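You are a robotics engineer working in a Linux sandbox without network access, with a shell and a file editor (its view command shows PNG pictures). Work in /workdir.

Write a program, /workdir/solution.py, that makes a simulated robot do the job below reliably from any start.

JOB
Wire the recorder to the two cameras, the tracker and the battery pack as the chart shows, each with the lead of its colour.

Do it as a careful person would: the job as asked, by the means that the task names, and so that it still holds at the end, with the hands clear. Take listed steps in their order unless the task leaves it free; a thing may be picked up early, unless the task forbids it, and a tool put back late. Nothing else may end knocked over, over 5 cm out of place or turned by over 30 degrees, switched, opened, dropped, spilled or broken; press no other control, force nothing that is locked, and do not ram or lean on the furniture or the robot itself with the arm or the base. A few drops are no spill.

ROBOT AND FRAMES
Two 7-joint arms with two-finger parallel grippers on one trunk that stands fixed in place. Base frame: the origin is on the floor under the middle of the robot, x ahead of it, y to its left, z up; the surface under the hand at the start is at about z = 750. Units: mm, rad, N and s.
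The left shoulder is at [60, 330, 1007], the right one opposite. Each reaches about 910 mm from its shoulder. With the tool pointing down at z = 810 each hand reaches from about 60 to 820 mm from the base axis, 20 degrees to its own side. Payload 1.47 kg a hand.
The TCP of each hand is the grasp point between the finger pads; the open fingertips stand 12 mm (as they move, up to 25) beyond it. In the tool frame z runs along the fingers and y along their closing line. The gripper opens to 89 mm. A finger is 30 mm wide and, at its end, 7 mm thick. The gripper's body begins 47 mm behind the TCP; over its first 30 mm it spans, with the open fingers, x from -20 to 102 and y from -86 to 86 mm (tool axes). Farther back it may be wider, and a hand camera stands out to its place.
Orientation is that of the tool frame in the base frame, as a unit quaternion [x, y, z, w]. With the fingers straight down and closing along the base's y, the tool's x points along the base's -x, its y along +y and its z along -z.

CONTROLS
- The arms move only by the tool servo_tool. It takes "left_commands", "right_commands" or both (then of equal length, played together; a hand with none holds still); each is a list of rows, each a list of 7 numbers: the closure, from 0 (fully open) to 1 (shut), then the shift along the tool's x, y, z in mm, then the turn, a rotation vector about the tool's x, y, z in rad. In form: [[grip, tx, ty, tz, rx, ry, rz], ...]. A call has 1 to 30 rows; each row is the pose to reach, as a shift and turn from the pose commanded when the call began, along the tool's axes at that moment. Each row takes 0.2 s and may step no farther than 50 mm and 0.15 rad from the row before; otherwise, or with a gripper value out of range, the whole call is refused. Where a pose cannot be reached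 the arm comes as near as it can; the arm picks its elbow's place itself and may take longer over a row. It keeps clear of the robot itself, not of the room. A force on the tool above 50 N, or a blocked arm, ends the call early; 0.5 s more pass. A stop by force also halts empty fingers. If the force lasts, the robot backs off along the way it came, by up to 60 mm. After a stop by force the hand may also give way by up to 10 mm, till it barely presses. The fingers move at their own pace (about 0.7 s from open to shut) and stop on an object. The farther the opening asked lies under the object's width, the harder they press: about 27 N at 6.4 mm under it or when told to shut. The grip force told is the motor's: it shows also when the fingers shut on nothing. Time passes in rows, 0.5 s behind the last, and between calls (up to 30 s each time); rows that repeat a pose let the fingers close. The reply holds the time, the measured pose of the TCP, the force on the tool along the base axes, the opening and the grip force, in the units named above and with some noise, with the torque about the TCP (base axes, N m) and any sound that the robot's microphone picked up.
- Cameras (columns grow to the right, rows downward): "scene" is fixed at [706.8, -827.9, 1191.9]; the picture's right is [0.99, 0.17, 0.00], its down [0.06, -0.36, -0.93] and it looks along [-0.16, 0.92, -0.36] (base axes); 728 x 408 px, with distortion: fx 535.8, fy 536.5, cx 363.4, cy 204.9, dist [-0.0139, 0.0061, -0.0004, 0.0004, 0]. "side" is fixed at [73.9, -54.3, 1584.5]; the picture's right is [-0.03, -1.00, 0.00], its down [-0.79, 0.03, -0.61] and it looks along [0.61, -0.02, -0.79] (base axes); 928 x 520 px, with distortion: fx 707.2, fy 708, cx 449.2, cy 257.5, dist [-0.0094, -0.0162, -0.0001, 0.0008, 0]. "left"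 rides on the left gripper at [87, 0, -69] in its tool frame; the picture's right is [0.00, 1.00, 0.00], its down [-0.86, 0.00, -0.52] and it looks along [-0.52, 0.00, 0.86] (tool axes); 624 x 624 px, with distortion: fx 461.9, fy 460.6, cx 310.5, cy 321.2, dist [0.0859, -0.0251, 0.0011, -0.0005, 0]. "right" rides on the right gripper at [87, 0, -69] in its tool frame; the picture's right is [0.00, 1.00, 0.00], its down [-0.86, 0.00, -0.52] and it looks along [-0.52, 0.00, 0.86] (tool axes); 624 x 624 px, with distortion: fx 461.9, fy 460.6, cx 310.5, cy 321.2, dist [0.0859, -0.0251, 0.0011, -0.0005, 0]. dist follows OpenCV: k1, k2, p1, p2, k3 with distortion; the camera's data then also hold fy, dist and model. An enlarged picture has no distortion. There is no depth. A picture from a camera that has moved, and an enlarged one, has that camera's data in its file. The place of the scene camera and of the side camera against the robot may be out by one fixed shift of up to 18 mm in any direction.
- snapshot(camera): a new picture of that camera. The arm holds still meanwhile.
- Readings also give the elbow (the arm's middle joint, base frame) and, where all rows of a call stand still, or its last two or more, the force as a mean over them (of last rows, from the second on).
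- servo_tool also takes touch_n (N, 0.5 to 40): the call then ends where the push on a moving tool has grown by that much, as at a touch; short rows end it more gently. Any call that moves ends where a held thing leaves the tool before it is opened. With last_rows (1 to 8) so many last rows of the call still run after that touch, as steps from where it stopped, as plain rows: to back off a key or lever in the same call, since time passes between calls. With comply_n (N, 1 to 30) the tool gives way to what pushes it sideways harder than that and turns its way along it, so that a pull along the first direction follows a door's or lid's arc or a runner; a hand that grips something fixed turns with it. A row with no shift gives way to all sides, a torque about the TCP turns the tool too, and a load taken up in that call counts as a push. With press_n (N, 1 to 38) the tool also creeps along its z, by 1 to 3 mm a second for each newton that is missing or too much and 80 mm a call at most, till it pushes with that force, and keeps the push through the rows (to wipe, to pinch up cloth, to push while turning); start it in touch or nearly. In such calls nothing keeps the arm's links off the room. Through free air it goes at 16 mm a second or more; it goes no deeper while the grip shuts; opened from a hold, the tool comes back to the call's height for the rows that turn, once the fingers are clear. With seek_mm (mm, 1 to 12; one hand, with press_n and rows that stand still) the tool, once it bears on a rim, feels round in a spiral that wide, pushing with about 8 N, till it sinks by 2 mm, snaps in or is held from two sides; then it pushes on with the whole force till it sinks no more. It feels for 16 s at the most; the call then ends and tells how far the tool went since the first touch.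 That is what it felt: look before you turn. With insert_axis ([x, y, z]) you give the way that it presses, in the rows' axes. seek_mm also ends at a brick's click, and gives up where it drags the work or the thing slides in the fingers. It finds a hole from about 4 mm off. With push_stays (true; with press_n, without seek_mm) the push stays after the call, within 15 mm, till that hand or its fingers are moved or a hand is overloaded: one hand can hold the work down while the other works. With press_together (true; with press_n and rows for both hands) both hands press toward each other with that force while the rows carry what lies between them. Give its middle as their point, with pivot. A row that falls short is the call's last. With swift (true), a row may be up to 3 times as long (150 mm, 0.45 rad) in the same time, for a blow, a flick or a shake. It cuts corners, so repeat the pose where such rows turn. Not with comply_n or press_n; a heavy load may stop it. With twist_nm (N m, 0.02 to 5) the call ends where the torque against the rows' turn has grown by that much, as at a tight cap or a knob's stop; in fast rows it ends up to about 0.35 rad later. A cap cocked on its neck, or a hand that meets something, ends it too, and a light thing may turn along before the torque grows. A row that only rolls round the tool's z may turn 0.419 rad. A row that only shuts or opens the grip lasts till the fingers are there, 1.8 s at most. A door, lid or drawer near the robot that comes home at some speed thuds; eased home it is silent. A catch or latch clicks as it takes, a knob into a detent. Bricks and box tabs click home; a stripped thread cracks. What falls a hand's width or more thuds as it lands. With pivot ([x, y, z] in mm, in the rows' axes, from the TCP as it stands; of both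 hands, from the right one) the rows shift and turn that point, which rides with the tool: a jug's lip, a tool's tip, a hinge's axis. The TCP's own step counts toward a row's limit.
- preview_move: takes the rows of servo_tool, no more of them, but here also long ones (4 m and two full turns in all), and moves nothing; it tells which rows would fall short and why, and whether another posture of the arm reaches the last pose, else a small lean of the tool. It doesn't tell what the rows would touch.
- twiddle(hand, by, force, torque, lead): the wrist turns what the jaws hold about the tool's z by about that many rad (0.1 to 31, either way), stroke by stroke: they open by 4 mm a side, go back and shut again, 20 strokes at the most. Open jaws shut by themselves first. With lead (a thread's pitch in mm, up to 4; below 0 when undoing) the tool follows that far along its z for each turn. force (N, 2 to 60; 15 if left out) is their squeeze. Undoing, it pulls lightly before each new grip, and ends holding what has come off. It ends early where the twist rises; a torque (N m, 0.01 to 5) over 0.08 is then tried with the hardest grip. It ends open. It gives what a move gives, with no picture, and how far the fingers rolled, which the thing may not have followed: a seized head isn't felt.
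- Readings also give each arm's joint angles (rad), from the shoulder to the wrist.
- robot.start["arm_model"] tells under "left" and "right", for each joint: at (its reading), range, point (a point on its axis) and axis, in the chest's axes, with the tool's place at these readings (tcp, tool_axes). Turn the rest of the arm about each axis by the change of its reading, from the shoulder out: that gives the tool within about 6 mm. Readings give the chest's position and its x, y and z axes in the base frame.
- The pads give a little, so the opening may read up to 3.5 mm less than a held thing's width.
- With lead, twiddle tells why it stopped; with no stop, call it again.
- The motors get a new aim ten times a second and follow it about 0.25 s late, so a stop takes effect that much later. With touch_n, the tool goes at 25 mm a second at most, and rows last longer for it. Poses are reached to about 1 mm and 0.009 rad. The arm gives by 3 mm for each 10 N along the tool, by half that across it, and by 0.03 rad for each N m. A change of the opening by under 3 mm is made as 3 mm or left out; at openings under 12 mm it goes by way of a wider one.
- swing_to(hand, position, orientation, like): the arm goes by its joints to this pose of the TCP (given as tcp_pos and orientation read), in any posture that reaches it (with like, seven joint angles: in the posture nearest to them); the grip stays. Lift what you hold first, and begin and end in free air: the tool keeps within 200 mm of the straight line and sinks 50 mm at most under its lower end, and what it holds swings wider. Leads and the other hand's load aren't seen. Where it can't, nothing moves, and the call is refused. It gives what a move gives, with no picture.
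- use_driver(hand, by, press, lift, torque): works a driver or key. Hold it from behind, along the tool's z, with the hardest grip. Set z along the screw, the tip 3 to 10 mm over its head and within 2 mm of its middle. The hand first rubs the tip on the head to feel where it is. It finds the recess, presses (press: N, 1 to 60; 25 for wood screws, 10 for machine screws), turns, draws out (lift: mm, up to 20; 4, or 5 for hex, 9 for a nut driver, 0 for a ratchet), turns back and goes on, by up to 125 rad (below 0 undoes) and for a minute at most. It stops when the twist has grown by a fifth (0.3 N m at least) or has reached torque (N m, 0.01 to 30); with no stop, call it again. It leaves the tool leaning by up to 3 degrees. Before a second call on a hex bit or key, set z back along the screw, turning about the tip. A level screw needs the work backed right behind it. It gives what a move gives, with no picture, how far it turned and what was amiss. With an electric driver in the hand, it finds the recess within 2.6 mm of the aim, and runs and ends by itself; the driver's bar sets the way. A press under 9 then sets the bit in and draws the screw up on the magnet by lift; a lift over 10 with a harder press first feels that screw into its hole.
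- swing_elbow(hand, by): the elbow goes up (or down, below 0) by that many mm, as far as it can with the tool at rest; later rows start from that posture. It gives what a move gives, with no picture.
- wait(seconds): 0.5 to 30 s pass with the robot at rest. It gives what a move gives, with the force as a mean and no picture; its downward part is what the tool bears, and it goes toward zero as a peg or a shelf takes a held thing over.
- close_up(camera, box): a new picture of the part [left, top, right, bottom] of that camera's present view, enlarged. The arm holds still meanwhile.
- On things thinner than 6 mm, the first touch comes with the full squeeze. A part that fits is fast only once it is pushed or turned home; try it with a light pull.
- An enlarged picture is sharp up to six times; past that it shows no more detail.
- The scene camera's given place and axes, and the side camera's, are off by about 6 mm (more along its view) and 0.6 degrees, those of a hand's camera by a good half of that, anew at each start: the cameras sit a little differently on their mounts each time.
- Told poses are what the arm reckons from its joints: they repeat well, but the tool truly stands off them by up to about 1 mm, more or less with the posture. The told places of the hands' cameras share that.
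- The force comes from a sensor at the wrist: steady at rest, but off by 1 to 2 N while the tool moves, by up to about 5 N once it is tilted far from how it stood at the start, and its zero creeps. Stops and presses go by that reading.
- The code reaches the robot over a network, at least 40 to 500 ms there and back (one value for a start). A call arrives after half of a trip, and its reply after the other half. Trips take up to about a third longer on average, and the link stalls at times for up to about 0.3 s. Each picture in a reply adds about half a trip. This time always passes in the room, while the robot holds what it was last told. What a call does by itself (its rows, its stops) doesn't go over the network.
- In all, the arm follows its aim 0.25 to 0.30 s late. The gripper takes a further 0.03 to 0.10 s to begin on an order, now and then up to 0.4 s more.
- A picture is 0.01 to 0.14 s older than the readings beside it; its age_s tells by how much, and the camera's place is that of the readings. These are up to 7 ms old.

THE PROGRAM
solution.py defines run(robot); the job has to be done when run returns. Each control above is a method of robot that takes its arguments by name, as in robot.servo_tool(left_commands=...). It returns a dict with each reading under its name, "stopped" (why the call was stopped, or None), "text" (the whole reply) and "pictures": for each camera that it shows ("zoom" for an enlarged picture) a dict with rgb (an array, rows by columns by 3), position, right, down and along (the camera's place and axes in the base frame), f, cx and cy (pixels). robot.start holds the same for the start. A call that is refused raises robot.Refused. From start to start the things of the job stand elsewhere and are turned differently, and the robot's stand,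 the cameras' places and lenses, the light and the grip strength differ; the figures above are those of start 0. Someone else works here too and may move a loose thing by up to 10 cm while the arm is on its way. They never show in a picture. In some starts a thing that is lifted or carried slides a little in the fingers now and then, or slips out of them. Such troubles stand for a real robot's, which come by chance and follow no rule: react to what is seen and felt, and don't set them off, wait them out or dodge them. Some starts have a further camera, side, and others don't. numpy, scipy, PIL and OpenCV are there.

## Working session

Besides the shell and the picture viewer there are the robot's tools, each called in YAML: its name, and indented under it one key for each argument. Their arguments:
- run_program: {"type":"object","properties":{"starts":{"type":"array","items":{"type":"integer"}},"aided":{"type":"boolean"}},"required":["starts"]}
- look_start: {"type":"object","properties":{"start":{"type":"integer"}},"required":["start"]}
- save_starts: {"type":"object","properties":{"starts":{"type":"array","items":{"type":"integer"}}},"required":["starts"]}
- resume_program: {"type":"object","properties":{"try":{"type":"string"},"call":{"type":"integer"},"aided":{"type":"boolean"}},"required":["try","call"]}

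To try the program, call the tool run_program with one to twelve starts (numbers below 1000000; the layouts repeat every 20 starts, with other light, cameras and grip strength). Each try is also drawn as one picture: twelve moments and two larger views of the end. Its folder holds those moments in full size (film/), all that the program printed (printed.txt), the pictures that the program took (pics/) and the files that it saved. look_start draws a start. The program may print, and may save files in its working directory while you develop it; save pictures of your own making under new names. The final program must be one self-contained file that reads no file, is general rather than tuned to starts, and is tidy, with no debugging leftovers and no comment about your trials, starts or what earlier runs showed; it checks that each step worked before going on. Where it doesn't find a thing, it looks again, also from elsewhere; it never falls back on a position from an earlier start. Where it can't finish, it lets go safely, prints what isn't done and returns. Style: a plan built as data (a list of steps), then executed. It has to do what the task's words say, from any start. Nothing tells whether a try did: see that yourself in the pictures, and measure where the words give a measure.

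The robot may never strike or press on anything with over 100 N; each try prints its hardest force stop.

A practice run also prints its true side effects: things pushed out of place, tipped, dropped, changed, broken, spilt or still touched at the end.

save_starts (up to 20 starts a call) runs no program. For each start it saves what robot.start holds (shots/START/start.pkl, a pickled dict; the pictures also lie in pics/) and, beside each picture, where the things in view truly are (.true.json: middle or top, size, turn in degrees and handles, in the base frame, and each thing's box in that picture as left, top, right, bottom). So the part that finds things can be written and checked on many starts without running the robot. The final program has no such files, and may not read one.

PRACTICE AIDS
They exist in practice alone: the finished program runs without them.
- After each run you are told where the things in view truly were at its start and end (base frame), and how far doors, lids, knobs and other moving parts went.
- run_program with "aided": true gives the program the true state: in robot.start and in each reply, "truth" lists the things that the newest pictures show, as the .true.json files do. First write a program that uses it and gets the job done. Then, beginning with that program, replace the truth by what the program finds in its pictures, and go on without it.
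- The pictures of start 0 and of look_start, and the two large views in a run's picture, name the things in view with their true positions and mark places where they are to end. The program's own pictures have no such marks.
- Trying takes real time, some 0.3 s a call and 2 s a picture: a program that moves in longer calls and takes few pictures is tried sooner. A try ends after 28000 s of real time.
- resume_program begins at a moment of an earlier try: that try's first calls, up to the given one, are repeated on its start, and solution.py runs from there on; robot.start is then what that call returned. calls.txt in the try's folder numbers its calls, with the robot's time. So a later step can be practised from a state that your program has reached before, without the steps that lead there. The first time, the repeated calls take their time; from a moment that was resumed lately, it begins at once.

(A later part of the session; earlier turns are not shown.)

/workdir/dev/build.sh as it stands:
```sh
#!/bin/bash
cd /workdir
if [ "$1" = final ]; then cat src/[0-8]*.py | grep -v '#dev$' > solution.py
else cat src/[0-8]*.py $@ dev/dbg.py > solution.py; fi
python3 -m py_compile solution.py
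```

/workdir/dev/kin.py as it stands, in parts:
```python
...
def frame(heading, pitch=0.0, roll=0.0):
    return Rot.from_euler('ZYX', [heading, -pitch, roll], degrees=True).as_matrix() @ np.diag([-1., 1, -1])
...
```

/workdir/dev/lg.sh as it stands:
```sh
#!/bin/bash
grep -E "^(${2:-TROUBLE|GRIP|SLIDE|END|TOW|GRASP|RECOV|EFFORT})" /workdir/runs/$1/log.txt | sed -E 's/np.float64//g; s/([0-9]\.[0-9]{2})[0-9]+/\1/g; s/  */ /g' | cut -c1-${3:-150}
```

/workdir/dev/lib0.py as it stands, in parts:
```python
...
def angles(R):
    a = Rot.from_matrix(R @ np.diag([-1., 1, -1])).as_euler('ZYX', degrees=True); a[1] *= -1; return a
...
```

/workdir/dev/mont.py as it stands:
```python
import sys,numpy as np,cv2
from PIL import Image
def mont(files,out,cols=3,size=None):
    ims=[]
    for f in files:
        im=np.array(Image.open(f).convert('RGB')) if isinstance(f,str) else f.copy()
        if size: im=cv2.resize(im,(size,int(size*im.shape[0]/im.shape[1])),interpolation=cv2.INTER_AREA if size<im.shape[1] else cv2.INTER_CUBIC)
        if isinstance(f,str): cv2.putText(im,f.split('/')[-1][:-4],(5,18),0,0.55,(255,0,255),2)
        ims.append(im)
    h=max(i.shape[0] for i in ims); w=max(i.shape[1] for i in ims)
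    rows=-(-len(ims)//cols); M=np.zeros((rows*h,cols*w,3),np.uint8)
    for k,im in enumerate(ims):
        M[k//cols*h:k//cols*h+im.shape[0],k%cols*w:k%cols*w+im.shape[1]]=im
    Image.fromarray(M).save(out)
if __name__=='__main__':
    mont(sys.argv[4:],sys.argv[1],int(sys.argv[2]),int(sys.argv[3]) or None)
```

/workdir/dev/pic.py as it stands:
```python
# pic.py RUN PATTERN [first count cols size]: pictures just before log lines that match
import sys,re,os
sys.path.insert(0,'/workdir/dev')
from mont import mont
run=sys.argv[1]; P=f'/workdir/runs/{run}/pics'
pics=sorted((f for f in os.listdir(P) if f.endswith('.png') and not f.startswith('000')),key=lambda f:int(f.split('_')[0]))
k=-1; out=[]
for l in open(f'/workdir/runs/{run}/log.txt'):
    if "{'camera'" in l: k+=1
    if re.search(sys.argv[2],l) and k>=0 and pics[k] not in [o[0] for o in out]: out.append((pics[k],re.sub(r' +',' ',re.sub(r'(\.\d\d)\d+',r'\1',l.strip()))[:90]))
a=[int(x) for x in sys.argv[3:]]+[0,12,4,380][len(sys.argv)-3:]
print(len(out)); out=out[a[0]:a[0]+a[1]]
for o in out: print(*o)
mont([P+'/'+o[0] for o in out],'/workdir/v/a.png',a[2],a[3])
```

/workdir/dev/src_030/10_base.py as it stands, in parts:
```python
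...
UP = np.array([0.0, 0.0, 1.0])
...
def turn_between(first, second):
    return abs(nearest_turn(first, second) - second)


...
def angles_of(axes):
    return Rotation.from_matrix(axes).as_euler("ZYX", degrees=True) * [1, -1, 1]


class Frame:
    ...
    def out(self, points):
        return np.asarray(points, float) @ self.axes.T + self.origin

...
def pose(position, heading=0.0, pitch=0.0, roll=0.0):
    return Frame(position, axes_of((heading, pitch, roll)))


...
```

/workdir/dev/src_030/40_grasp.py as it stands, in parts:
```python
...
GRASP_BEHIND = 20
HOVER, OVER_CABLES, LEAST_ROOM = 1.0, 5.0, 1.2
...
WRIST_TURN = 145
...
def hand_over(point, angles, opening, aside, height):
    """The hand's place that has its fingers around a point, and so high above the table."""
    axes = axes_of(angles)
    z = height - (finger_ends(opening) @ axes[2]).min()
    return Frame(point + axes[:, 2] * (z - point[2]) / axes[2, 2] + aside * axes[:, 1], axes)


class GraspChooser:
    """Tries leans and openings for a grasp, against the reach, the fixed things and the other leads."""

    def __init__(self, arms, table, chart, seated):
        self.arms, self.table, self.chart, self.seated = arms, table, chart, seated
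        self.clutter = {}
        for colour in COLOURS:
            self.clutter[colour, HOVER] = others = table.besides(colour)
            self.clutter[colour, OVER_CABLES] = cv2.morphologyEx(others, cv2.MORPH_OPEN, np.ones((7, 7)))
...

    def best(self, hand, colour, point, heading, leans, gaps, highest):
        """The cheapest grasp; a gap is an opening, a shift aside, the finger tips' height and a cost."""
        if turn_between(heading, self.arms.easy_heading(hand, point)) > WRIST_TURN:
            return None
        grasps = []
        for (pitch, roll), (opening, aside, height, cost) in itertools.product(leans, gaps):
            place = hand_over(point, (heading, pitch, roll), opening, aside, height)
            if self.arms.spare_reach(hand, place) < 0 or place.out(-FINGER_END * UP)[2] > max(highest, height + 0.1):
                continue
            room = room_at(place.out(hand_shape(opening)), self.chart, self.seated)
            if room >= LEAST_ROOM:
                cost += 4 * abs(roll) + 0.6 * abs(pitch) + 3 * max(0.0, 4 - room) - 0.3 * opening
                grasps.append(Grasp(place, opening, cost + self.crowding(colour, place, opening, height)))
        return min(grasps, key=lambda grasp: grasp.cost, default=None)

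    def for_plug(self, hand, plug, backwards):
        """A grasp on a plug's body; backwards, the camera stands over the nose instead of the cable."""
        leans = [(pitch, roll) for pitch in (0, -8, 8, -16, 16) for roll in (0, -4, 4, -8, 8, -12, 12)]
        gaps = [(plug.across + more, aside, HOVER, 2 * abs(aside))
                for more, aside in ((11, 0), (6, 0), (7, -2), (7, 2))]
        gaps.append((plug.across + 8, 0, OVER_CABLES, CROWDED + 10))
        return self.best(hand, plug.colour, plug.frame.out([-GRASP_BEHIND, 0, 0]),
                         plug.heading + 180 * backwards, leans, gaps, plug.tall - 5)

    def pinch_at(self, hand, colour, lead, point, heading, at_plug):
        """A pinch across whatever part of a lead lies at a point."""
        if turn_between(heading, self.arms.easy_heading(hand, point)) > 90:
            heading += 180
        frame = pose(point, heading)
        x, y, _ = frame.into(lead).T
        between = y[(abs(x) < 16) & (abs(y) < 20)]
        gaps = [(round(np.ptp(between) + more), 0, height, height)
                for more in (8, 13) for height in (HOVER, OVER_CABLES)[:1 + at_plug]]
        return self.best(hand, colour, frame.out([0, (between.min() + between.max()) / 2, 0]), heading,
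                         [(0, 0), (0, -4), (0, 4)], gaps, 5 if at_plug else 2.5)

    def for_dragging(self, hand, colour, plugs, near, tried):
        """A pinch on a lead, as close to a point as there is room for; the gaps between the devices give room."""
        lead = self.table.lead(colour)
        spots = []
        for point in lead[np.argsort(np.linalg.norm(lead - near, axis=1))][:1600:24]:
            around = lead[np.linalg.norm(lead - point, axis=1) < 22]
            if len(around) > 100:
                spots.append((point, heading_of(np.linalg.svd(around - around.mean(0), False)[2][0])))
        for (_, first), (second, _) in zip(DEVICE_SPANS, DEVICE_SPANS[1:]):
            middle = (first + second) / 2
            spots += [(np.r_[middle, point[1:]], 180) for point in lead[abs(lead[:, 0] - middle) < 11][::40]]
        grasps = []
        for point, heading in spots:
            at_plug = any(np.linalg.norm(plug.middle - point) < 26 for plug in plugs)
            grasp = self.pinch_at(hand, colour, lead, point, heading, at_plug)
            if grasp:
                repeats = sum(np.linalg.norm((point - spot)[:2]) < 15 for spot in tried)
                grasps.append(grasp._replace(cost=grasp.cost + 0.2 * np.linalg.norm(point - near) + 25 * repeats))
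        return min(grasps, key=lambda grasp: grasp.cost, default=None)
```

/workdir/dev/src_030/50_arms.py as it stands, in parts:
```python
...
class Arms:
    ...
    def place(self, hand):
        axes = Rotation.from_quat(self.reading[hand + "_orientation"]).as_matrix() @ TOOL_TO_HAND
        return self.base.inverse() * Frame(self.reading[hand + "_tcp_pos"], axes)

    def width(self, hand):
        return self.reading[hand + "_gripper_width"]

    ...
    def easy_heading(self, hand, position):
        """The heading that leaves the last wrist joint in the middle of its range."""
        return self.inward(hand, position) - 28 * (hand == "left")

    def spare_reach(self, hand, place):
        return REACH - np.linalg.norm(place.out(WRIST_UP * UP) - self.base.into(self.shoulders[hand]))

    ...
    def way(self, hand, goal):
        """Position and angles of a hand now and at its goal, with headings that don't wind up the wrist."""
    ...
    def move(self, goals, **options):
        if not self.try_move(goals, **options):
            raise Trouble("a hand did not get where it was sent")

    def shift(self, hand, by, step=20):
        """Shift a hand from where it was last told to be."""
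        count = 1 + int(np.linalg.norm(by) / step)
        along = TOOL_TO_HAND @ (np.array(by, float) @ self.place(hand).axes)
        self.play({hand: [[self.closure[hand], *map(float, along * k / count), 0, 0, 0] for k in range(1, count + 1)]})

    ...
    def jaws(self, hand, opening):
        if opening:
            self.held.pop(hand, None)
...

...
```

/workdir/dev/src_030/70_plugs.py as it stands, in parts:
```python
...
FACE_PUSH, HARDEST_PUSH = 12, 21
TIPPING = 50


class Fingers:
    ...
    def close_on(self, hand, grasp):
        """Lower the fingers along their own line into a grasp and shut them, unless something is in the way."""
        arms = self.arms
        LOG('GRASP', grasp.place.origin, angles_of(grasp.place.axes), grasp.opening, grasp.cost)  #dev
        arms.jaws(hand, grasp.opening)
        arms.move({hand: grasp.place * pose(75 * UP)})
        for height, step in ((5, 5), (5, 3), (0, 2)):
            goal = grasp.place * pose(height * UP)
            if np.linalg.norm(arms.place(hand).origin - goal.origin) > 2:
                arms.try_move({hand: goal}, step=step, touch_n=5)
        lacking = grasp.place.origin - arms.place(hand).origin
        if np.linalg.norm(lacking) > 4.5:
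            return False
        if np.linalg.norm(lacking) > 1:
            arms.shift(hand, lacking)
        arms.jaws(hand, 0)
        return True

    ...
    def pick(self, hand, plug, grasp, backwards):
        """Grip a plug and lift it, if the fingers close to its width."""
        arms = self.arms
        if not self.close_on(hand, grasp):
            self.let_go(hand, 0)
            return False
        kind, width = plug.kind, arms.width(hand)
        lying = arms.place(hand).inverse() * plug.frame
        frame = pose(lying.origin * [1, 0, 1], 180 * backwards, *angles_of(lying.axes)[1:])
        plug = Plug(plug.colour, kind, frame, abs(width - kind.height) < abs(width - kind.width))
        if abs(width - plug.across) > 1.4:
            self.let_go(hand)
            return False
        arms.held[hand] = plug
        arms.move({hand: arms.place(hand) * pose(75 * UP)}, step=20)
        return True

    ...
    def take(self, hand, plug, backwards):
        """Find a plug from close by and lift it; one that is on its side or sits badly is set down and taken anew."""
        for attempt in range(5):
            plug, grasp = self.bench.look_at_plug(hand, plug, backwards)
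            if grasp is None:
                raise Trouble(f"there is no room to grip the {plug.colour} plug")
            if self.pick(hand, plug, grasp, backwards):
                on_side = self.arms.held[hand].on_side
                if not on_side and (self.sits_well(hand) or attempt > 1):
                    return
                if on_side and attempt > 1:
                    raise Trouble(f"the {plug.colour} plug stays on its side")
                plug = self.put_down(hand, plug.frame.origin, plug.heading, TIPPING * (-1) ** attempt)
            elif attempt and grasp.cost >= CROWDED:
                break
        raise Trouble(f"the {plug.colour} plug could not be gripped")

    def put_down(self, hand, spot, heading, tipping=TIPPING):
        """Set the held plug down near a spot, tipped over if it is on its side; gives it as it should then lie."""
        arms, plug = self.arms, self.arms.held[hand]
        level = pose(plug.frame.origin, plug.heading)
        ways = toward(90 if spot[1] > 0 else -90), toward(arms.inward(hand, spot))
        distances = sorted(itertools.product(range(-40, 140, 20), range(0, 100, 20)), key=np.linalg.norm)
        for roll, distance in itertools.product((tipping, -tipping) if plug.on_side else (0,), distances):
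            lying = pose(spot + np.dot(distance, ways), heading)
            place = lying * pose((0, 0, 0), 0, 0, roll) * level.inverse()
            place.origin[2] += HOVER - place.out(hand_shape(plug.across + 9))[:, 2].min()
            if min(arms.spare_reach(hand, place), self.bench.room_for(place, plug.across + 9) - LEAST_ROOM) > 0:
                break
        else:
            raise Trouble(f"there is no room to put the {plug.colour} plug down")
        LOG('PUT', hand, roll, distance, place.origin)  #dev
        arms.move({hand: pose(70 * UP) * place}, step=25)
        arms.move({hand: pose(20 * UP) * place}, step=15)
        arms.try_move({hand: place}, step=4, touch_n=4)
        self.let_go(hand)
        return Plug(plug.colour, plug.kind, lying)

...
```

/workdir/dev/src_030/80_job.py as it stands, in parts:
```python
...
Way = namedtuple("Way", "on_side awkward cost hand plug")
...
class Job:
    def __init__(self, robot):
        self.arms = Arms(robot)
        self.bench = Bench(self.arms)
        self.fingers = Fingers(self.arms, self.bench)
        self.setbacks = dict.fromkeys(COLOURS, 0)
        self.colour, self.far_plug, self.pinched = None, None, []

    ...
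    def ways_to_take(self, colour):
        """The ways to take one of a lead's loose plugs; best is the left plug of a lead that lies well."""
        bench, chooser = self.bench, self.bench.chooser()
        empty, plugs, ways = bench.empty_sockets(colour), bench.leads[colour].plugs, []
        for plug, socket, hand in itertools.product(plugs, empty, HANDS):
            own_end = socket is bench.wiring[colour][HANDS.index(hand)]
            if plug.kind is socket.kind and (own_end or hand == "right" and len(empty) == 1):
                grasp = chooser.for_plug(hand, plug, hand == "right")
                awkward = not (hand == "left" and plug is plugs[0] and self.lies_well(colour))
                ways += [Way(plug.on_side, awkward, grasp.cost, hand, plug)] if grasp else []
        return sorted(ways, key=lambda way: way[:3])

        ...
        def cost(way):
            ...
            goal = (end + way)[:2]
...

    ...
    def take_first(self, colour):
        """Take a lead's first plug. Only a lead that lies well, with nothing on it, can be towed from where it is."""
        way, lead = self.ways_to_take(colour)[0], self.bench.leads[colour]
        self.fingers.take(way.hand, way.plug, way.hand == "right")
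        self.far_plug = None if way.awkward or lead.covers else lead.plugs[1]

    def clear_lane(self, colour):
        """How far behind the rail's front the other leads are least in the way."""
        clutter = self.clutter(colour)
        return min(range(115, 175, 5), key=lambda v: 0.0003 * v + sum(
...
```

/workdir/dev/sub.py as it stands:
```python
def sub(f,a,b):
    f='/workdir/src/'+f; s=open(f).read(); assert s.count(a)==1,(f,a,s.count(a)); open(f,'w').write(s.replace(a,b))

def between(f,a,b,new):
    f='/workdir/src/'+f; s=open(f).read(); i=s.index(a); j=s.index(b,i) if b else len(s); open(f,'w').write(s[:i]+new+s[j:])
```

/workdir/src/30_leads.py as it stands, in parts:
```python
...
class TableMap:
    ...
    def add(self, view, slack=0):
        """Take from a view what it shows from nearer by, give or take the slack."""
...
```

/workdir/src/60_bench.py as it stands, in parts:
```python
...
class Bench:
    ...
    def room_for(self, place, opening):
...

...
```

```bash
cd /workdir; cat > /tmp/e2.py <<'EOF'
exec(open('/workdir/dev/sub.py').read())
sub('40_grasp.py','''    def best(self, hand, colour, point, heading, leans, gaps, highest):
        """The cheapest grasp; a gap is an opening, a shift aside, the finger tips' height and a cost."""
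        if turn_between(heading, self.arms.easy_heading(hand, point)) > WRIST_TURN:''','''    def best(self, hand, colour, point, angles, leans, gaps, highest):
        """The cheapest grasp; a gap is an opening, a shift aside, the finger tips' height and a cost."""
        if turn_between(angles[0], self.arms.easy_heading(hand, point)) > WRIST_TURN:''')
sub('40_grasp.py','hand_over(point, (heading, pitch, roll), opening, aside, height)','hand_over(point, np.add(angles, (0, pitch, roll)), opening, aside, height)')
sub('40_grasp.py','''        return self.best(hand, plug.colour, plug.frame.out([-GRASP_BEHIND, 0, 0]),
                         plug.heading + 180 * backwards, leans, gaps, plug.tall - 5)
''','''        place = plug.frame * pose((-GRASP_BEHIND, 0, 0), 180 * backwards)
        return self.best(hand, plug.colour, place.origin, angles_of(place.axes) * [1, 0.8, 0.8], leans, gaps,
                         place.origin[2] + plug.tall / 2 - 5)
''')
sub('40_grasp.py','''/ 2, 0]), heading,
''','''/ 2, 0]), (heading, 0, 0),
''')
sub('70_plugs.py','''        arms = self.arms
        arms.jaws(hand, arms.width(hand) + margin)
        arms.shift(hand, 75 * arms.place(hand).axes[:, 2])
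''','''        arms = self.arms
        arms.jaws(hand, arms.width(hand) + margin)
        arms.shift(hand, 25 * arms.place(hand).axes[:, 2])
        arms.shift(hand, 50 * UP)
''')
sub('70_plugs.py','''        arms.move({hand: arms.place(hand) * pose(75 * UP)}, step=20)
        return True''','''        arms.move({hand: arms.place(hand) * pose(75 * UP)}, step=20)
        return True''')
EOF
python3 /tmp/e2.py; grep -n "def sub" -A12 dev/sub.py
```

```text
1:def sub(f,a,b):
2-    f='/workdir/src/'+f; s=open(f).read(); assert s.count(a)==1,(f,a,s.count(a)); open(f,'w').write(s.replace(a,b))
3-
4-def between(f,a,b,new):
5-    f='/workdir/src/'+f; s=open(f).read(); i=s.index(a); j=s.index(b,i) if b else len(s); open(f,'w').write(s[:i]+new+s[j:])
```

```bash
cd /workdir; cat > /tmp/e3.py <<'EOF'
exec(open('/workdir/dev/sub.py').read())
sub('40_grasp.py','''class GraspChooser:''','''def repeats(point, tried):
    return sum(np.linalg.norm((point - spot)[:2]) < 15 for spot in tried)


class GraspChooser:''')
sub('40_grasp.py','''                repeats = sum(np.linalg.norm((point - spot)[:2]) < 15 for spot in tried)
                grasps.append(grasp._replace(cost=grasp.cost + 0.2 * np.linalg.norm(point - near) + 25 * repeats))
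''','''                cost = grasp.cost + 0.2 * np.linalg.norm(point - near) + 25 * repeats(point, tried)
                grasps.append(grasp._replace(cost=cost))
''')
sub('80_job.py','''self.colour, self.far_plug, self.pinched = None, None, []''','''self.colour, self.far_plug, self.pinched, self.missed = None, None, [], []''')
sub('80_job.py','''                ways += [Way(plug.on_side, awkward, grasp.cost, hand, plug)] if grasp else []
''','''                if grasp:
                    cost = grasp.cost + 15 * repeats(plug.middle, self.missed)
                    ways.append(Way(plug.on_side, awkward, cost, hand, plug))
''')
sub('80_job.py','''        self.fingers.take(way.hand, way.plug, way.hand == "right")
''','''        try:
            self.fingers.take(way.hand, way.plug, way.hand == "right")
        except Trouble:
            self.missed.append(way.plug.middle)
            raise
''')
sub('70_plugs.py','''            if min(arms.spare_reach(hand, place), self.bench.room_for(place, plug.across + 9) - LEAST_ROOM) > 0:
                break
''','''            room = min(self.bench.room_for(place * pose(back * UP), plug.across + 9) for back in (0, BACK_OFF))
            if arms.spare_reach(hand, place) > 0 and room > LEAST_ROOM:
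                break
''')
sub('70_plugs.py','''arms.shift(hand, 25 * arms.place(hand).axes[:, 2])''','''arms.shift(hand, BACK_OFF * arms.place(hand).axes[:, 2])''')
sub('70_plugs.py','''TIPPING = 50
''','''TIPPING, BACK_OFF = 50, 25
''')
sub('70_plugs.py','''                plug = self.put_down(hand, plug.frame.origin, plug.heading, TIPPING * (-1) ** attempt)
''','''                tipping = np.copysign(TIPPING, angles_of(plug.frame.axes)[2].round()) * (-1) ** attempt
                plug = self.put_down(hand, plug.frame.origin, plug.heading, tipping)
''')
EOF
python3 /tmp/e3.py; dev/build.sh; python3 dev/lint.py | head
```

```text
undefined set()
unused ['last'] ['_']
unknown members set()
long [1563, 1566, 1579, 1588, 1589, 1590, 1595, 1612]
```

```bash
cd /workdir; cat > /tmp/e4.py <<'EOF'
exec(open('/workdir/dev/sub.py').read())
sub('70_plugs.py','''                tipping = np.copysign(TIPPING, angles_of(plug.frame.axes)[2].round()) * (-1) ** attempt
                plug = self.put_down(hand, plug.frame.origin, plug.heading, tipping)
''','''                tipping = -TIPPING if angles_of(plug.frame.axes)[2] < -10 else TIPPING
                plug = self.put_down(hand, plug.frame.origin, plug.heading, tipping * (-1) ** attempt)
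''')
EOF
python3 /tmp/e4.py; dev/build.sh
```

```text
(no output)
```

run_program:
  starts: [83,84,85,88,90,92]

```text
start 83: the program ran to its end; ended at 937 s after 513 calls; force stops 0; side effects: none; picture: runs/031_start83/film.png
truly, at the start (base frame, mm): yellow lead middle [652.0, 42.0, 753.0]; yellow plug middle [794.0, -88.0, 757.0], turned -132.0 degrees; yellow plug middle [509.0, 171.0, 757.0], turned 48.0 degrees; red lead middle [605.0, -61.0, 752.0]; red plug middle [489.0, 90.0, 755.0], turned 38.0 degrees; red plug middle [722.0, -210.0, 755.0], turned -142.0 degrees; blue lead middle [722.0, 32.0, 752.0]; blue plug middle [859.0, -100.0, 755.0], turned -134.0 degrees; blue plug middle [587.0, 164.0, 755.0], turned 46.0 degrees; green lead middle [715.0, -56.0, 752.0]; green plug middle [582.0, 82.0, 756.0], turned 44.0 degrees; green plug middle [850.0, -190.0, 756.0], turned -136.0 degrees
truly, at the end (base frame, mm): yellow lead middle [386.0, -114.0, 762.0]; yellow plug middle [507.0, -101.0, 785.0], turned -45.0 degrees; yellow plug middle [391.0, 16.0, 786.0], turned -45.0 degrees; red lead middle [529.0, -260.0, 767.0]; red plug middle [534.0, -131.0, 786.0], turned -45.0 degrees; red plug middle [646.0, -245.0, 786.0], turned -45.0 degrees; blue lead middle [443.0, -175.0, 768.0]; blue plug middle [562.0, -159.0, 786.0], turned -45.0 degrees; blue plug middle [448.0, -47.0, 786.0], turned -45.0 degrees; green lead middle [587.0, -318.0, 766.0]; green plug middle [591.0, -187.0, 786.0], turned -45.0 degrees; green plug middle [707.0, -304.0, 785.0], turned -45.0 degrees; shipping label middle [877.0, -340.0, 825.0], turned -45.0 degrees; camera box middle [785.0, -439.0, 771.0], turned -41.0 degrees;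 label feeder middle [895.0, -321.0, 787.0], turned -45.0 degrees; return carton left bottom flap middle [905.0, -594.0, 759.0], turned to 0.0 degrees (shut 90.0, open 0.0)
truly, parts that move: return carton left bottom flap turns from 90 (shut) to 0 (open) degrees: 0 at the start, 0 to 0 on the way, 0 at the end; return carton left wall turns from 90 (shut) to 0 (open) degrees: 2 at the start, 2 to 2 on the way, 2 at the end
All four leads are plugged in.
real 673 calls 513

start 84: the program ran to its end; ended at 1280 s after 644 calls; force stops 0; side effects: none; picture: runs/031_start84/film.png
truly, at the start (base frame, mm): yellow lead middle [625.0, 16.0, 753.0]; yellow plug middle [782.0, -87.0, 757.0], turned -117.0 degrees; yellow plug middle [482.0, 142.0, 757.0], turned 49.0 degrees; red lead middle [634.0, -108.0, 752.0]; red plug middle [504.0, 31.0, 755.0], turned 43.0 degrees; red plug middle [763.0, -246.0, 755.0], turned -137.0 degrees; blue lead middle [744.0, 7.0, 752.0]; blue plug middle [879.0, -127.0, 755.0], turned -135.0 degrees; blue plug middle [609.0, 140.0, 755.0], turned 45.0 degrees; green lead middle [709.0, -48.0, 752.0]; green plug middle [578.0, 91.0, 756.0], turned 40.0 degrees; green plug middle [846.0, -182.0, 756.0], turned -134.0 degrees
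truly, at the end (base frame, mm): yellow lead middle [385.0, -116.0, 767.0]; yellow plug middle [507.0, -101.0, 786.0], turned -45.0 degrees; yellow plug middle [391.0, 16.0, 786.0], turned -45.0 degrees; red lead middle [533.0, -262.0, 768.0]; red plug middle [534.0, -131.0, 786.0], turned -45.0 degrees; red plug middle [646.0, -245.0, 786.0], turned -45.0 degrees; blue lead middle [445.0, -171.0, 764.0]; blue plug middle [562.0, -159.0, 786.0], turned -45.0 degrees; blue plug middle [448.0, -47.0, 786.0], turned -45.0 degrees; green lead middle [586.0, -317.0, 768.0]; green plug middle [591.0, -187.0, 786.0], turned -45.0 degrees; green plug middle [707.0, -304.0, 786.0], turned -45.0 degrees; shipping label middle [877.0, -340.0, 825.0], turned -45.0 degrees; camera box middle [785.0, -439.0, 771.0], turned -41.0 degrees; label feeder middle [895.0, -321.0, 787.0], turned -45.0 degrees; return carton left bottom flap middle [905.0, -594.0, 759.0], turned to 0.0 degrees (shut 90.0, open 0.0)
truly, parts that move: return carton left bottom flap turns from 90 (shut) to 0 (open) degrees: 0 at the start, 0 to 0 on the way, 0 at the end; return carton left wall turns from 90 (shut) to 0 (open) degrees: 2 at the start, 2 to 2 on the way, 2 at the end
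All four leads are plugged in.
real 838 calls 644

start 85: the program ran to its end; ended at 1635 s after 817 calls; force stops 0; side effects: none; picture: runs/031_start85/film.png
truly, at the start (base frame, mm): yellow lead middle [635.0, 0.0, 756.0]; yellow plug middle [784.0, -111.0, 758.0], turned -118.0 degrees; yellow plug middle [508.0, 141.0, 757.0], turned 42.0 degrees; red lead middle [583.0, -29.0, 752.0]; red plug middle [462.0, 119.0, 755.0], turned 39.0 degrees; red plug middle [703.0, -175.0, 755.0], turned -141.0 degrees; blue lead middle [719.0, -52.0, 752.0]; blue plug middle [808.0, -216.0, 755.0], turned -140.0 degrees; blue plug middle [636.0, 114.0, 755.0], turned 28.0 degrees; green lead middle [699.0, -59.0, 753.0]; green plug middle [537.0, 9.0, 756.0], turned 90.0 degrees; green plug middle [839.0, -182.0, 756.0], turned -130.0 degrees; wiring chart middle [785.0, 160.0, 883.0], turned -46.0 degrees
truly, at the end (base frame, mm): yellow lead middle [385.0, -115.0, 767.0]; yellow plug middle [507.0, -101.0, 786.0], turned -45.0 degrees; yellow plug middle [391.0, 16.0, 786.0], turned -45.0 degrees; red lead middle [525.0, -255.0, 765.0]; red plug middle [534.0, -131.0, 786.0], turned -45.0 degrees; red plug middle [646.0, -245.0, 786.0], turned -45.0 degrees; blue lead middle [591.0, 81.0, 760.0]; blue plug middle [651.0, -33.0, 758.0], turned 129.0 degrees; blue plug middle [484.0, 102.0, 756.0], turned -125.0 degrees; green lead middle [586.0, -317.0, 767.0]; green plug middle [591.0, -187.0, 786.0], turned -45.0 degrees; green plug middle [707.0, -304.0, 786.0], turned -45.0 degrees; shipping label middle [877.0, -340.0, 825.0], turned -45.0 degrees; camera box middle [785.0, -439.0, 771.0], turned -41.0 degrees; label feeder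 middle [895.0, -321.0, 787.0], turned -45.0 degrees; return carton left top flap middle [1032.0, -467.0, 759.0], turned to 0.0 degrees (shut 90.0, open 0.0)
truly, parts that move: return carton left bottom flap turns from 90 (shut) to 0 (open) degrees: 0 at the start, 0 to 0 on the way, 0 at the end; return carton left wall turns from 90 (shut) to 0 (open) degrees: 2 at the start, 2 to 2 on the way, 2 at the end; return carton left top flap turns from 90 (shut) to 0 (open) degrees: 0 at the start, 0 to 0 on the way, 0 at the end
Planning anew: a hand did not get where it was sent.
Planning anew: the blue plug is not where it was.
Planning anew: the blue plug is not where it was.
Planning anew: the blue plug is not where it was.
Planning anew: the blue plug is not where it was.
Planning anew: the blue plug is not where it was.
Planning anew: the blue plug is not where it was.
Planning anew: the blue plug is not where it was.
Not done. Still empty: camera B, recorder CAM B
real 1086 calls 817

start 88: the program ran to its end; ended at 1119 s after 652 calls; force stops 0; side effects: none; picture: runs/031_start88/film.png
truly, at the start (base frame, mm): yellow lead middle [691.0, 74.0, 753.0]; yellow plug middle [827.0, -62.0, 757.0], turned -130.0 degrees; yellow plug middle [570.0, 225.0, 757.0], turned 35.0 degrees; red lead middle [660.0, -100.0, 752.0]; red plug middle [544.0, 52.0, 755.0], turned 37.0 degrees; red plug middle [775.0, -250.0, 755.0], turned -143.0 degrees; blue lead middle [775.0, -28.0, 752.0]; blue plug middle [883.0, -185.0, 755.0], turned -145.0 degrees; blue plug middle [668.0, 129.0, 755.0], turned 35.0 degrees; green lead middle [650.0, 10.0, 752.0]; green plug middle [522.0, 151.0, 756.0], turned 42.0 degrees; green plug middle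 [779.0, -131.0, 756.0], turned -138.0 degrees
truly, at the end (base frame, mm): yellow lead middle [384.0, -111.0, 763.0]; yellow plug middle [507.0, -101.0, 786.0], turned -45.0 degrees; yellow plug middle [391.0, 16.0, 786.0], turned -45.0 degrees; red lead middle [529.0, -258.0, 764.0]; red plug middle [534.0, -131.0, 786.0], turned -45.0 degrees; red plug middle [646.0, -245.0, 786.0], turned -45.0 degrees; blue lead middle [443.0, -175.0, 768.0]; blue plug middle [562.0, -159.0, 786.0], turned -45.0 degrees; blue plug middle [448.0, -47.0, 786.0], turned -45.0 degrees; green lead middle [586.0, -317.0, 768.0]; green plug middle [591.0, -187.0, 786.0], turned -45.0 degrees; green plug middle [708.0, -304.0, 786.0], turned -45.0 degrees; shipping label middle [877.0, -340.0, 825.0], turned -45.0 degrees; camera box middle [785.0, -439.0, 771.0], turned -41.0 degrees; label feeder middle [895.0, -321.0, 787.0], turned -45.0 degrees; return carton left bottom flap middle [905.0, -594.0, 759.0], turned to 0.0 degrees (shut 90.0, open 0.0)
truly, parts that move: return carton left bottom flap turns from 90 (shut) to 0 (open) degrees: 0 at the start, 0 to 0 on the way, 0 at the end; return carton left wall turns from 90 (shut) to 0 (open) degrees: 2 at the start, 2 to 2 on the way, 2 at the end
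All four leads are plugged in.
real 775 calls 652

start 90: the program ran to its end; ended at 950 s after 571 calls; force stops 0; side effects: none; picture: runs/031_start90/film.png
truly, at the start (base frame, mm): yellow lead middle [697.0, 33.0, 753.0]; yellow plug middle [836.0, -99.0, 757.0], turned -137.0 degrees; yellow plug middle [557.0, 164.0, 757.0], turned 46.0 degrees; red lead middle [644.0, -112.0, 752.0]; red plug middle [515.0, 28.0, 755.0], turned 43.0 degrees; red plug middle [773.0, -251.0, 755.0], turned -137.0 degrees; blue lead middle [770.0, -39.0, 752.0]; blue plug middle [887.0, -189.0, 755.0], turned -141.0 degrees; blue plug middle [652.0, 107.0, 755.0], turned 39.0 degrees; green lead middle [705.0, -66.0, 752.0]; green plug middle [573.0, 72.0, 756.0], turned 44.0 degrees; green plug middle [837.0, -203.0, 756.0], turned -136.0 degrees
truly, at the end (base frame, mm): yellow lead middle [393.0, -108.0, 762.0]; yellow plug middle [507.0, -101.0, 786.0], turned -45.0 degrees; yellow plug middle [390.0, 16.0, 785.0], turned -45.0 degrees; red lead middle [534.0, -262.0, 768.0]; red plug middle [534.0, -131.0, 786.0], turned -45.0 degrees; red plug middle [646.0, -245.0, 786.0], turned -45.0 degrees; blue lead middle [444.0, -175.0, 766.0]; blue plug middle [562.0, -159.0, 786.0], turned -45.0 degrees; blue plug middle [448.0, -47.0, 786.0], turned -45.0 degrees; green lead middle [586.0, -317.0, 767.0]; green plug middle [591.0, -187.0, 786.0], turned -45.0 degrees; green plug middle [708.0, -304.0, 786.0], turned -45.0 degrees; shipping label middle [877.0, -340.0, 825.0], turned -45.0 degrees; camera box middle [785.0, -439.0, 771.0], turned -41.0 degrees; label feeder middle [895.0, -321.0, 787.0], turned -45.0 degrees; return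 carton left bottom flap middle [905.0, -594.0, 759.0], turned to 0.0 degrees (shut 90.0, open 0.0)
truly, parts that move: return carton left bottom flap turns from 90 (shut) to 0 (open) degrees: 0 at the start, 0 to 0 on the way, 0 at the end; return carton left wall turns from 90 (shut) to 0 (open) degrees: 2 at the start, 2 to 2 on the way, 2 at the end
Planning anew: the yellow plug is not where it was.
All four leads are plugged in.
real 718 calls 571

start 92: the program ran to its end; ended at 3936 s after 1962 calls; force stops 0; side effects: none; picture: runs/031_start92/film.png
truly, at the start (base frame, mm): yellow lead middle [638.0, 31.0, 753.0]; yellow plug middle [780.0, -99.0, 757.0], turned -132.0 degrees; yellow plug middle [496.0, 161.0, 757.0], turned 48.0 degrees; red lead middle [669.0, -118.0, 753.0]; red plug middle [520.0, 1.0, 758.0], turned 52.0 degrees; red plug middle [818.0, -236.0, 755.0], turned -128.0 degrees; blue lead middle [707.0, 54.0, 752.0]; blue plug middle [839.0, -83.0, 755.0], turned -136.0 degrees; blue plug middle [575.0, 190.0, 755.0], turned 44.0 degrees; green lead middle [581.0, -75.0, 752.0]; green plug middle [446.0, 60.0, 756.0], turned 45.0 degrees; green plug middle [716.0, -210.0, 756.0], turned -135.0 degrees; wiring chart middle [840.0, 128.0, 883.0], turned -42.0 degrees
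truly, at the end (base frame, mm): yellow lead middle [391.0, -114.0, 763.0]; yellow plug middle [507.0, -101.0, 786.0], turned -45.0 degrees; yellow plug middle [391.0, 16.0, 786.0], turned -45.0 degrees; red lead middle [528.0, -259.0, 768.0]; red plug middle [534.0, -131.0, 786.0], turned -45.0 degrees; red plug middle [647.0, -245.0, 786.0], turned -44.0 degrees; blue lead middle [450.0, -174.0, 765.0]; blue plug middle [563.0, -159.0, 786.0], turned -45.0 degrees; blue plug middle [448.0, -46.0, 786.0], turned -45.0 degrees; green lead middle [584.0, -78.0, 752.0]; green plug middle [448.0, 57.0, 756.0], turned 44.0 degrees; green plug middle [718.0, -214.0, 756.0], turned -136.0 degrees; shipping label middle [877.0, -340.0, 825.0], turned -45.0 degrees; camera box middle [785.0, -439.0, 771.0], turned -41.0 degrees; label feeder middle [895.0, -321.0, 787.0], turned -45.0 degrees; return carton left bottom flap middle [905.0, -594.0, 759.0], turned to 0.0 degrees (shut 90.0, open 0.0)
truly, parts that move: return carton left bottom flap turns from 90 (shut) to 0 (open) degrees: 0 at the start, 0 to 0 on the way, 0 at the end; return carton left wall turns from 90 (shut) to 0 (open) degrees: 2 at the start, 2 to 2 on the way, 2 at the end
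Planning anew: the green lead could not be laid clear.
Planning anew: the green lead could not be laid clear.
Planning anew: the green lead could not be laid clear.
Planning anew: the green lead could not be laid clear.
Planning anew: the green lead could not be laid clear.
Planning anew: the green lead could not be laid clear.
Planning anew: the green lead could not be laid clear.
Planning anew: the green lead could not be laid clear.
Not done. Still empty: recorder POWER, battery
real 1981 calls 1962
```

```bash
cd /workdir; echo 85; dev/lg.sh 031_start85 'TROUBLE|FAULT|SEEN blue|GRIP|PUT|DRAG|LEAD blue|HANG|TOW|STEP lay' 170 | tail -60
```

```text
85
FAULT sabotaged red 50
DRAG left [-4.57 82.79 5.5 ] [27.5 47.63 0. ]
LEAD blue [('USB-C', array([-31., 183., 7.]), 148, True, (0.22)), ('USB-A', array([224., 204., 6.]), 44, False, (0.12))] {}
GRIP left USB-A 17.2 [ 19.89 -0. -20.1 ] 1.8 0.38 [ 0. 0.23 -0.42]
TOW [344.13 149.26 5. ] [274.13 149.26 5. ] 180
GRIP right USB-C 14.1 [-20.08 -0. -21.2 ] 0.6 0.12 [180. -0.04 0.11]
LEAD blue [('USB-C', array([-31., 183., 7.]), 148, True, (0.21)), ('USB-A', array([223., 204., 6.]), 44, False, (0.11))] {}
STEP lay the blue lead ready
SEEN blue USB-A False [222.21 202.52 5.5 ] [45. -0. 0.] 0.10
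GRIP right USB-A 17.2 [-19.79 0. -25.7 ] 0.8 0.11 [180. -8.02 0.07]
HANG right ((0.14), -10) [ 88.94 102.84 440. ] [170.09 0.69 -14.98]
TOW [ 49. 115. 0.] [ 68.7 111.53 0. ] -10
SEEN blue USB-C False [129.59 101.69 5. ] [133. -0. 0.] 0.21
SEEN blue USB-C False [129.9 101.7 5. ] [133. -0. 0.] 0.22
SEEN blue USB-C False [129.95 101.95 5. ] [133. -0. 0.] 0.21
GRIP left USB-C 14.1 [ 19.43 -0. -19.78] 0.4 0.42 [-0. 7.95 -0.02]
PUT left 0 (20, 0) [132.29 119.44 25.7 ]
SEEN blue USB-C False [133.57 120.72 5. ] [128. -0. 0.] 0.29
GRIP left USB-C 14.1 [ 20. -0. -20.53] -4.4 0.55 [0. 0.15 0.17]
PUT left 0 (0, 0) [136.02 117.55 25.7 ]
TROUBLE the blue plug is not where it was
HANG right ((0.10), -20) [ 85.78 141.06 440. ] [160.78 4.54 -19.5 ]
TOW [ 49. 165. 0.] [ 68.32 159.82 0. ] -15
SEEN blue USB-C False [127.8 141.87 5. ] [127. -0. 0.] 0.12
TROUBLE the blue plug is not where it was
HANG right ((0.18), -30) [ 80.62 135. 440. ] [151.29 7.93 -18.42]
PUT right 0 (-20, 0) [300.21 150. 25.7 ]
LEAD blue [('USB-C', array([ 57., 160., 5.]), -173, False, (0.09)), ('USB-A', array([319., 150., 6.]), -10, False, (0.08))] {}
STEP lay the blue lead ready
SEEN blue USB-C False [ 58.89 159.28 5. ] [-173. -0. 0.] 0.10
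GRIP left USB-C 14.1 [ 19.89 -0. -20.28] 3.0 0.24 [ 0. -0. 0.]
TOW [319.15 150.47 5.5 ] [269.15 150.47 5.5 ] 180
TROUBLE the blue plug is not where it was
HANG left ((0.18), 10) [251.06 102.84 440. ] [-170.08 -35. -0.26]
TOW [291. 115. 0.] [261.46 120.21 0. ] 170
TROUBLE the blue plug is not where it was
HANG left ((0.18), 10) [251.06 102.84 440. ] [-170.08 -35. -0.26]
TOW [291. 115. 0.] [261.46 120.21 0. ] 170
TROUBLE the blue plug is not where it was
HANG left ((0.18), 10) [251.06 102.84 440. ] [-170.08 -35. -0.26]
PUT left 0 (0, 0) [ 9.89 115. 25.7 ]
LEAD blue [('USB-C', array([ -0., 122., 5.]), -162, False, (0.09)), ('USB-A', array([147., 153., 6.]), -135, False, (0.08))] {}
STEP lay the blue lead ready
SEEN blue USB-C False [ 1.54 120.61 5. ] [-163. -0. 0.] 0.13
GRIP left USB-C 14.1 [ 20.75 0. -21.9 ] 6.9 0.31 [0. 0.19 0.17]
PUT left 0 (0, 0) [ 6.09 121.98 25.7 ]
SEEN blue USB-C False [ 0.52 120.19 5. ] [-157. -0. 0.] 0.11
GRIP left USB-C 14.1 [ 21.29 0. -21.87] 6.5 0.29 [0. 0.27 0.4 ]
PUT left 0 (0, 0) [ 5.4 122.23 25.7 ]
SEEN blue USB-C False [ 0.11 120.53 5. ] [-154. -0. 0.] 0.10
GRIP left USB-C 14.1 [ 20.98 0. -22.16] 5.3 0.31 [0. 0.32 0.17]
HANG left ((0.19), 10) [251.06 102.84 440. ] [-170.08 -35. -0.26]
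TOW [291. 115. 0.] [271.68 120.18 0. ] 165
TROUBLE the blue plug is not where it was
HANG left ((0.19), 10) [251.06 102.84 440. ] [-170.08 -35. -0.26]
TOW [291. 115. 0.] [261.46 120.21 0. ] 170
TROUBLE the blue plug is not where it was
HANG left ((0.19), 10) [251.06 102.84 440. ] [-170.08 -35. -0.26]
PUT left 0 (0, 0) [ 10.98 115. 25.7 ]
LEAD blue [('USB-C', array([ 3., 115., 5.]), -169, False, (0.08)), ('USB-A', array([218., 139., 8.]), -96, True, (0.18))] {}
```

```bash
cd /workdir; echo 92; dev/lg.sh 031_start92 'TROUBLE|FAULT|DRAG|LEAD green|STEP lay' 170 | head -50; python3 dev/pic.py 031_start92 'LEAD green' 0 1 1 600
```

```text
92
LEAD green [('barrel', array([10., 56., 6.]), -179, False, (0.11)), ('barrel', array([390., 59., 6.]), -1, False, (0.12))] {'red': 90}
STEP lay the yellow lead ready
LEAD green [('barrel', array([ 9., 57., 6.]), -179, False, (0.11)), ('barrel', array([390., 59., 6.]), -1, False, (0.11))] {'red': 89}
FAULT sabotaged yellow -50
DRAG left [ -7.41 220.59 7. ] [ 35. -60.62 0. ]
LEAD green [('barrel', array([ 9., 57., 6.]), -179, False, (0.13)), ('barrel', array([390., 59., 6.]), -1, False, (0.11))] {'red': 90}
DRAG left [ -7.57 220.69 7. ] [ 35. -60.62 0. ]
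LEAD green [('barrel', array([ 9., 57., 6.]), -179, False, (0.12)), ('barrel', array([390., 59., 6.]), -1, False, (0.11))] {'red': 90}
LEAD green [('barrel', array([10., 56., 6.]), -179, False, (0.11)), ('barrel', array([390., 59., 6.]), -1, False, (0.12))] {'red': 90}
STEP lay the blue lead ready
LEAD green [('barrel', array([ 9., 57., 6.]), -179, False, (0.12)), ('barrel', array([390., 59., 6.]), -1, False, (0.11))] {'red': 90}
FAULT sabotaged blue 50
DRAG left [-14.46 92.02 5. ] [35. 60.62 0. ]
LEAD green [('barrel', array([ 9., 57., 6.]), -179, False, (0.13)), ('barrel', array([390., 59., 6.]), -1, False, (0.11))] {'red': 90}
LEAD green [('barrel', array([ 9., 57., 6.]), -179, False, (0.12)), ('barrel', array([390., 59., 6.]), -1, False, (0.1))] {'red': 90}
STEP lay the red lead ready
DRAG right [103.22 67.63 5.5 ] [-35. 60.62 0. ]
LEAD green [('barrel', array([ 9., 57., 6.]), -179, False, (0.12)), ('barrel', array([390., 59., 6.]), -1, False, (0.12))] {'red': 83}
DRAG left [95.12 70.11 5.5 ] [ 0. 55. 0.]
LEAD green [('barrel', array([10., 56., 6.]), -178, False, (0.11)), ('barrel', array([390., 59., 6.]), -1, False, (0.11))] {}
LEAD green [('barrel', array([ 9., 57., 6.]), -179, False, (0.13)), ('barrel', array([390., 59., 6.]), -1, False, (0.11))] {}
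STEP lay the green lead ready
DRAG right [ 9. 57.02 6.5 ] [ -0. -40. 0.]
LEAD green [('barrel', array([ 9., 57., 6.]), -179, False, (0.12)), ('barrel', array([390., 59., 6.]), -2, False, (0.12))] {}
DRAG right [ 9.07 57.04 6.5 ] [ -0. -40. 0.]
LEAD green [('barrel', array([ 9., 57., 6.]), -179, False, (0.12)), ('barrel', array([390., 57., 6.]), -5, False, (0.1))] {}
DRAG right [ 9.28 56.86 6.5 ] [ -0. -40. 0.]
LEAD green [('barrel', array([10., 57., 6.]), -179, False, (0.12)), ('barrel', array([390., 58., 6.]), -3, False, (0.11))] {}
DRAG right [ 9.58 56.88 6.5 ] [ -0. -40. 0.]
LEAD green [('barrel', array([10., 57., 6.]), -179, False, (0.13)), ('barrel', array([391., 57., 6.]), -3, False, (0.12))] {}
DRAG right [ 9.64 56.89 6.5 ] [ -0. -40. 0.]
LEAD green [('barrel', array([10., 57., 6.]), -179, False, (0.12)), ('barrel', array([392., 57., 6.]), -2, False, (0.12))] {}
TROUBLE the green lead could not be laid clear
LEAD green [('barrel', array([10., 57., 6.]), -179, False, (0.12)), ('barrel', array([392., 57., 6.]), -3, False, (0.11))] {}
STEP lay the green lead ready
DRAG right [10.19 56.74 6.5 ] [ -0. -40. 0.]
LEAD green [('barrel', array([10., 57., 6.]), -179, False, (0.13)), ('barrel', array([392., 58., 6.]), -2, False, (0.11))] {}
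DRAG right [ 9.92 56.79 6.5 ] [ -0. -40. 0.]
LEAD green [('barrel', array([10., 57., 6.]), -179, False, (0.11)), ('barrel', array([391., 63., 6.]), -1, False, (0.1))] {}
DRAG right [10.07 57.01 6.5 ] [ -0. -40. 0.]
LEAD green [('barrel', array([10., 57., 6.]), -179, False, (0.12)), ('barrel', array([391., 59., 6.]), -1, False, (0.13))] {}
DRAG right [10.13 56.65 6.5 ] [ -0. -40. 0.]
LEAD green [('barrel', array([10., 57., 6.]), -179, False, (0.12)), ('barrel', array([391., 57., 6.]), -4, False, (0.11))] {}
DRAG right [10.39 56.68 6.5 ] [ -0. -40. 0.]
LEAD green [('barrel', array([10., 57., 6.]), -179, False, (0.13)), ('barrel', array([392., 57., 6.]), -4, False, (0.1))] {}
TROUBLE the green lead could not be laid clear
LEAD green [('barrel', array([10., 57., 6.]), -179, False, (0.11)), ('barrel', array([393., 57., 6.]), -4, False, (0.1))] {}
STEP lay the green lead ready
DRAG right [10.4 56.89 6.5 ] [ -0. -40. 0.]
LEAD green [('barrel', array([10., 57., 6.]), -179, False, (0.12)), ('barrel', array([392., 57., 6.]), -2, False, (0.12))] {}
59
059_right.png LEAD green [('barrel', array([10., 56., 6.]), -179, False, np.float64(0.11)), ('barrel', a
```

```bash
cd /workdir; ls -d runs/*_start{12,32,52,72,92} 2>/dev/null; n=$(grep -n "STEP lay the green" runs/031_start92/log.txt | head -1 | cut -d: -f1); sed -n "$n,+22p" runs/031_start92/log.txt | sed -E 's/ q\[[^]]*\] e\[[^]]*\]//g' | cut -c1-210; for r in runs/*_start{12,32,52,72}; do echo $r; tail -2 $r/printed.txt; grep -h -A1 ^DRAG $r/log.txt | grep -v -- -- | cut -c1-120; done
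```

```text
runs/007_start12
runs/008_start12
runs/012_start12
runs/013_start12
runs/017_start12
runs/018_start12
runs/019_start12
runs/031_start92
STEP lay the green lead ready
DRAG right [ 9.   57.02  6.5 ] [ -0. -40.   0.]
1074s 569 try_move<move<drag_clear  | R [409.6 58.7 141.1] [-179.7 -0.1 -0.3] F[-0.2 -0.1 0.3] w88.8/0
GRASP [407.5  58.5  29.7] [180.  -0.   0.] 28 82.30113248755444
1076s 570 jaws<close_on<drag_clear  | R [408.0 59.0 140.8] [179.8 -0.1 -0.3] F[-0.2 0.2 0.1] w27.6/0
1078s 571 try_move<move<close_on  | R [408.2 58.1 104.5] [-179.7 0.1 0.3] F[-0.4 -0.4 -0.1] w27.6/0
1083s 572 try_move<close_on<drag_clear {'touch_n': 5} | R [407.2 58.9 33.5] [-179.7 0.3 -0.2] F[-0.1 -0.3 0.0] w27.6/0
1084s 573 try_move<close_on<drag_clear {'touch_n': 5} | R [407.0 59.4 30.2] [180.0 -0.3 0.1] F[-0.3 -0.1 0.4] w27.6/0
1085s 574 shift<close_on<drag_clear  | R [407.7 58.3 29.1] [180.0 -0.3 0.1] F[-0.3 -0.0 0.4] w27.6/0
1086s 575 jaws<close_on<drag_clear  | R [407.6 58.3 29.4] [180.0 -0.3 0.1] F[-0.5 -0.2 0.9] w13.2/28
1088s 576 try_move<drag_clear<make_ready {'touch_n': 8} | R [406.8 57.8 44.1] [180.0 -0.3 0.1] F[-0.4 -0.6 0.4] w13.2/28
1089s 577 try_move<drag_clear<make_ready {'touch_n': 8} | R [407.2 56.7 44.5] [180.0 -0.1 -0.3] F[-0.0 1.1 0.3] w13.2/28 || stopped in row 2 (right hand): the force on the tool changed by as much as was asked; 
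1090s 578 try_move<drag_clear<make_ready {'touch_n': 8} | R [406.7 56.6 44.4] [180.0 -0.1 -0.3] F[-0.0 1.4 0.1] w13.2/28 || stopped in row 2 (right hand): the force on the tool changed by as much as was asked; 
1092s 579 jaws<let_go<drag_clear  | R [407.1 55.9 44.2] [180.0 -0.1 -0.4] F[-0.2 -0.5 0.7] w23.2/0
1093s 580 shift<let_go<drag_clear  | R [407.3 55.9 69.1] [180.0 -0.1 -0.4] F[0.1 -0.5 -0.3] w23.2/0
1094s 581 shift<let_go<drag_clear  | R [407.7 56.1 118.9] [179.9 -0.0 -0.3] F[0.3 -0.4 -0.1] w23.2/0
1095s 582 try_move<rise<park  | R [407.2 56.4 129.4] [179.9 -0.0 -0.3] F[0.1 0.0 0.4] w23.2/0
1097s 583 try_move<park<drag_clear  | R [470.7 -48.9 240.3] [-169.8 0.1 0.1] F[-0.1 -0.6 0.7] w23.2/0
1101s 584 try_move<look_from<survey  | L [90.1 13.7 236.3] [89.8 -31.2 -0.3] F[0.6 -0.4 0.1] w88.8/0
1102s 585 rest<look_from<survey {'seconds': 0.5} | L [90.0 13.6 236.1] [90.1 -31.0 -0.0] F[0.3 0.3 0.0] w88.8/0 | R [470.3 -49.0 240.5] [-169.8 0.1 0.1] F[-0.2 -0.2 0.6] w23.2/0
586 look_from<survey<make_ready {'camera': 'left'}
1107s 587 try_move<look_from<survey  | L [89.7 80.4 235.3] [-113.1 -31.2 0.0] F[1.6 -0.3 0.2] w88.8/0
1109s 588 try_move<look_from<survey  | L [89.7 89.5 235.2] [-90.1 -31.1 -0.2] F[1.0 -0.8 0.6] w88.8/0
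runs/007_start12
                              ~~~~~~~~~~~~^^^^^^^^^^^^^^^^^^^^^^^
KeyError: 'left_orientation'
runs/008_start12
right (array([379.67,  71.12, 236.06]), array([-90.27, -30.84,  -0.01])) [2.347, -0.775, -1.92, 1.634, -0.597, 0.759, -0.298]
sim 39.2 real 48.46948981285095
runs/012_start12
Not done. Still empty: tracker, camera B, recorder NET, recorder CAM A, recorder CAM B, recorder POWER, camera A, battery
real 758 calls 304
runs/013_start12
Not done. Still empty: camera B, recorder CAM A, recorder CAM B, recorder POWER, camera A, battery
real 1898 calls 581
runs/017_start12
Not done. Still empty: recorder POWER, battery
real 512 calls 437
runs/018_start12
                 ~~~~~^^^^^^^^^^^^^^^
TypeError: print() got an unexpected keyword argument 'file'
runs/019_start12
All four leads are plugged in.
real 648 calls 539
DRAG right [100.26  68.38   5.5 ] [-35.    60.62   0.  ]
399s 236 try_move<move<drag_clear  | R [325.0 84.3 136.5] [180.0 -0.1 -0.0] F[-0.4 -0.0 -0.3] w88.9/0 q[1.2 1.0] e[104 -
DRAG left [92.69 70.32  5.5 ] [ 0. 55.  0.]
463s 266 try_move<move<drag_clear  | L [144.5 108.8 137.1] [-139.4 -0.1 -0.3] F[0.1 0.0 0.8] w88.9/0 q[1.2 0.9] e[-277 1
DRAG left [ 6.18 57.25  6.5 ] [ 0. 70.  0.]
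694s 413 try_move<move<drag_clear  | L [41.6 57.6 140.1] [179.7 -0.1 -0.0] F[0.3 -0.1 0.3] w88.9/0 q[1.1 0.3] e[-362 135
runs/*_start32
runs/*_start52
runs/*_start72grep: runs/007_start12/log.txt: No such file or directory
grep: runs/008_start12/log.txt: No such file or directory
tail: cannot open 'runs/*_start32/printed.txt' for reading: No such file or directory
grep: runs/*_start32/log.txt: No such file or directory
tail: cannot open 'runs/*_start52/printed.txt' for reading: No such file or directory
grep: runs/*_start52/log.txt: No such file or directory
tail: cannot open 'runs/*_start72/printed.txt' for reading: No such file or directory
grep: runs/*_start72/log.txt: No such file or directory
```

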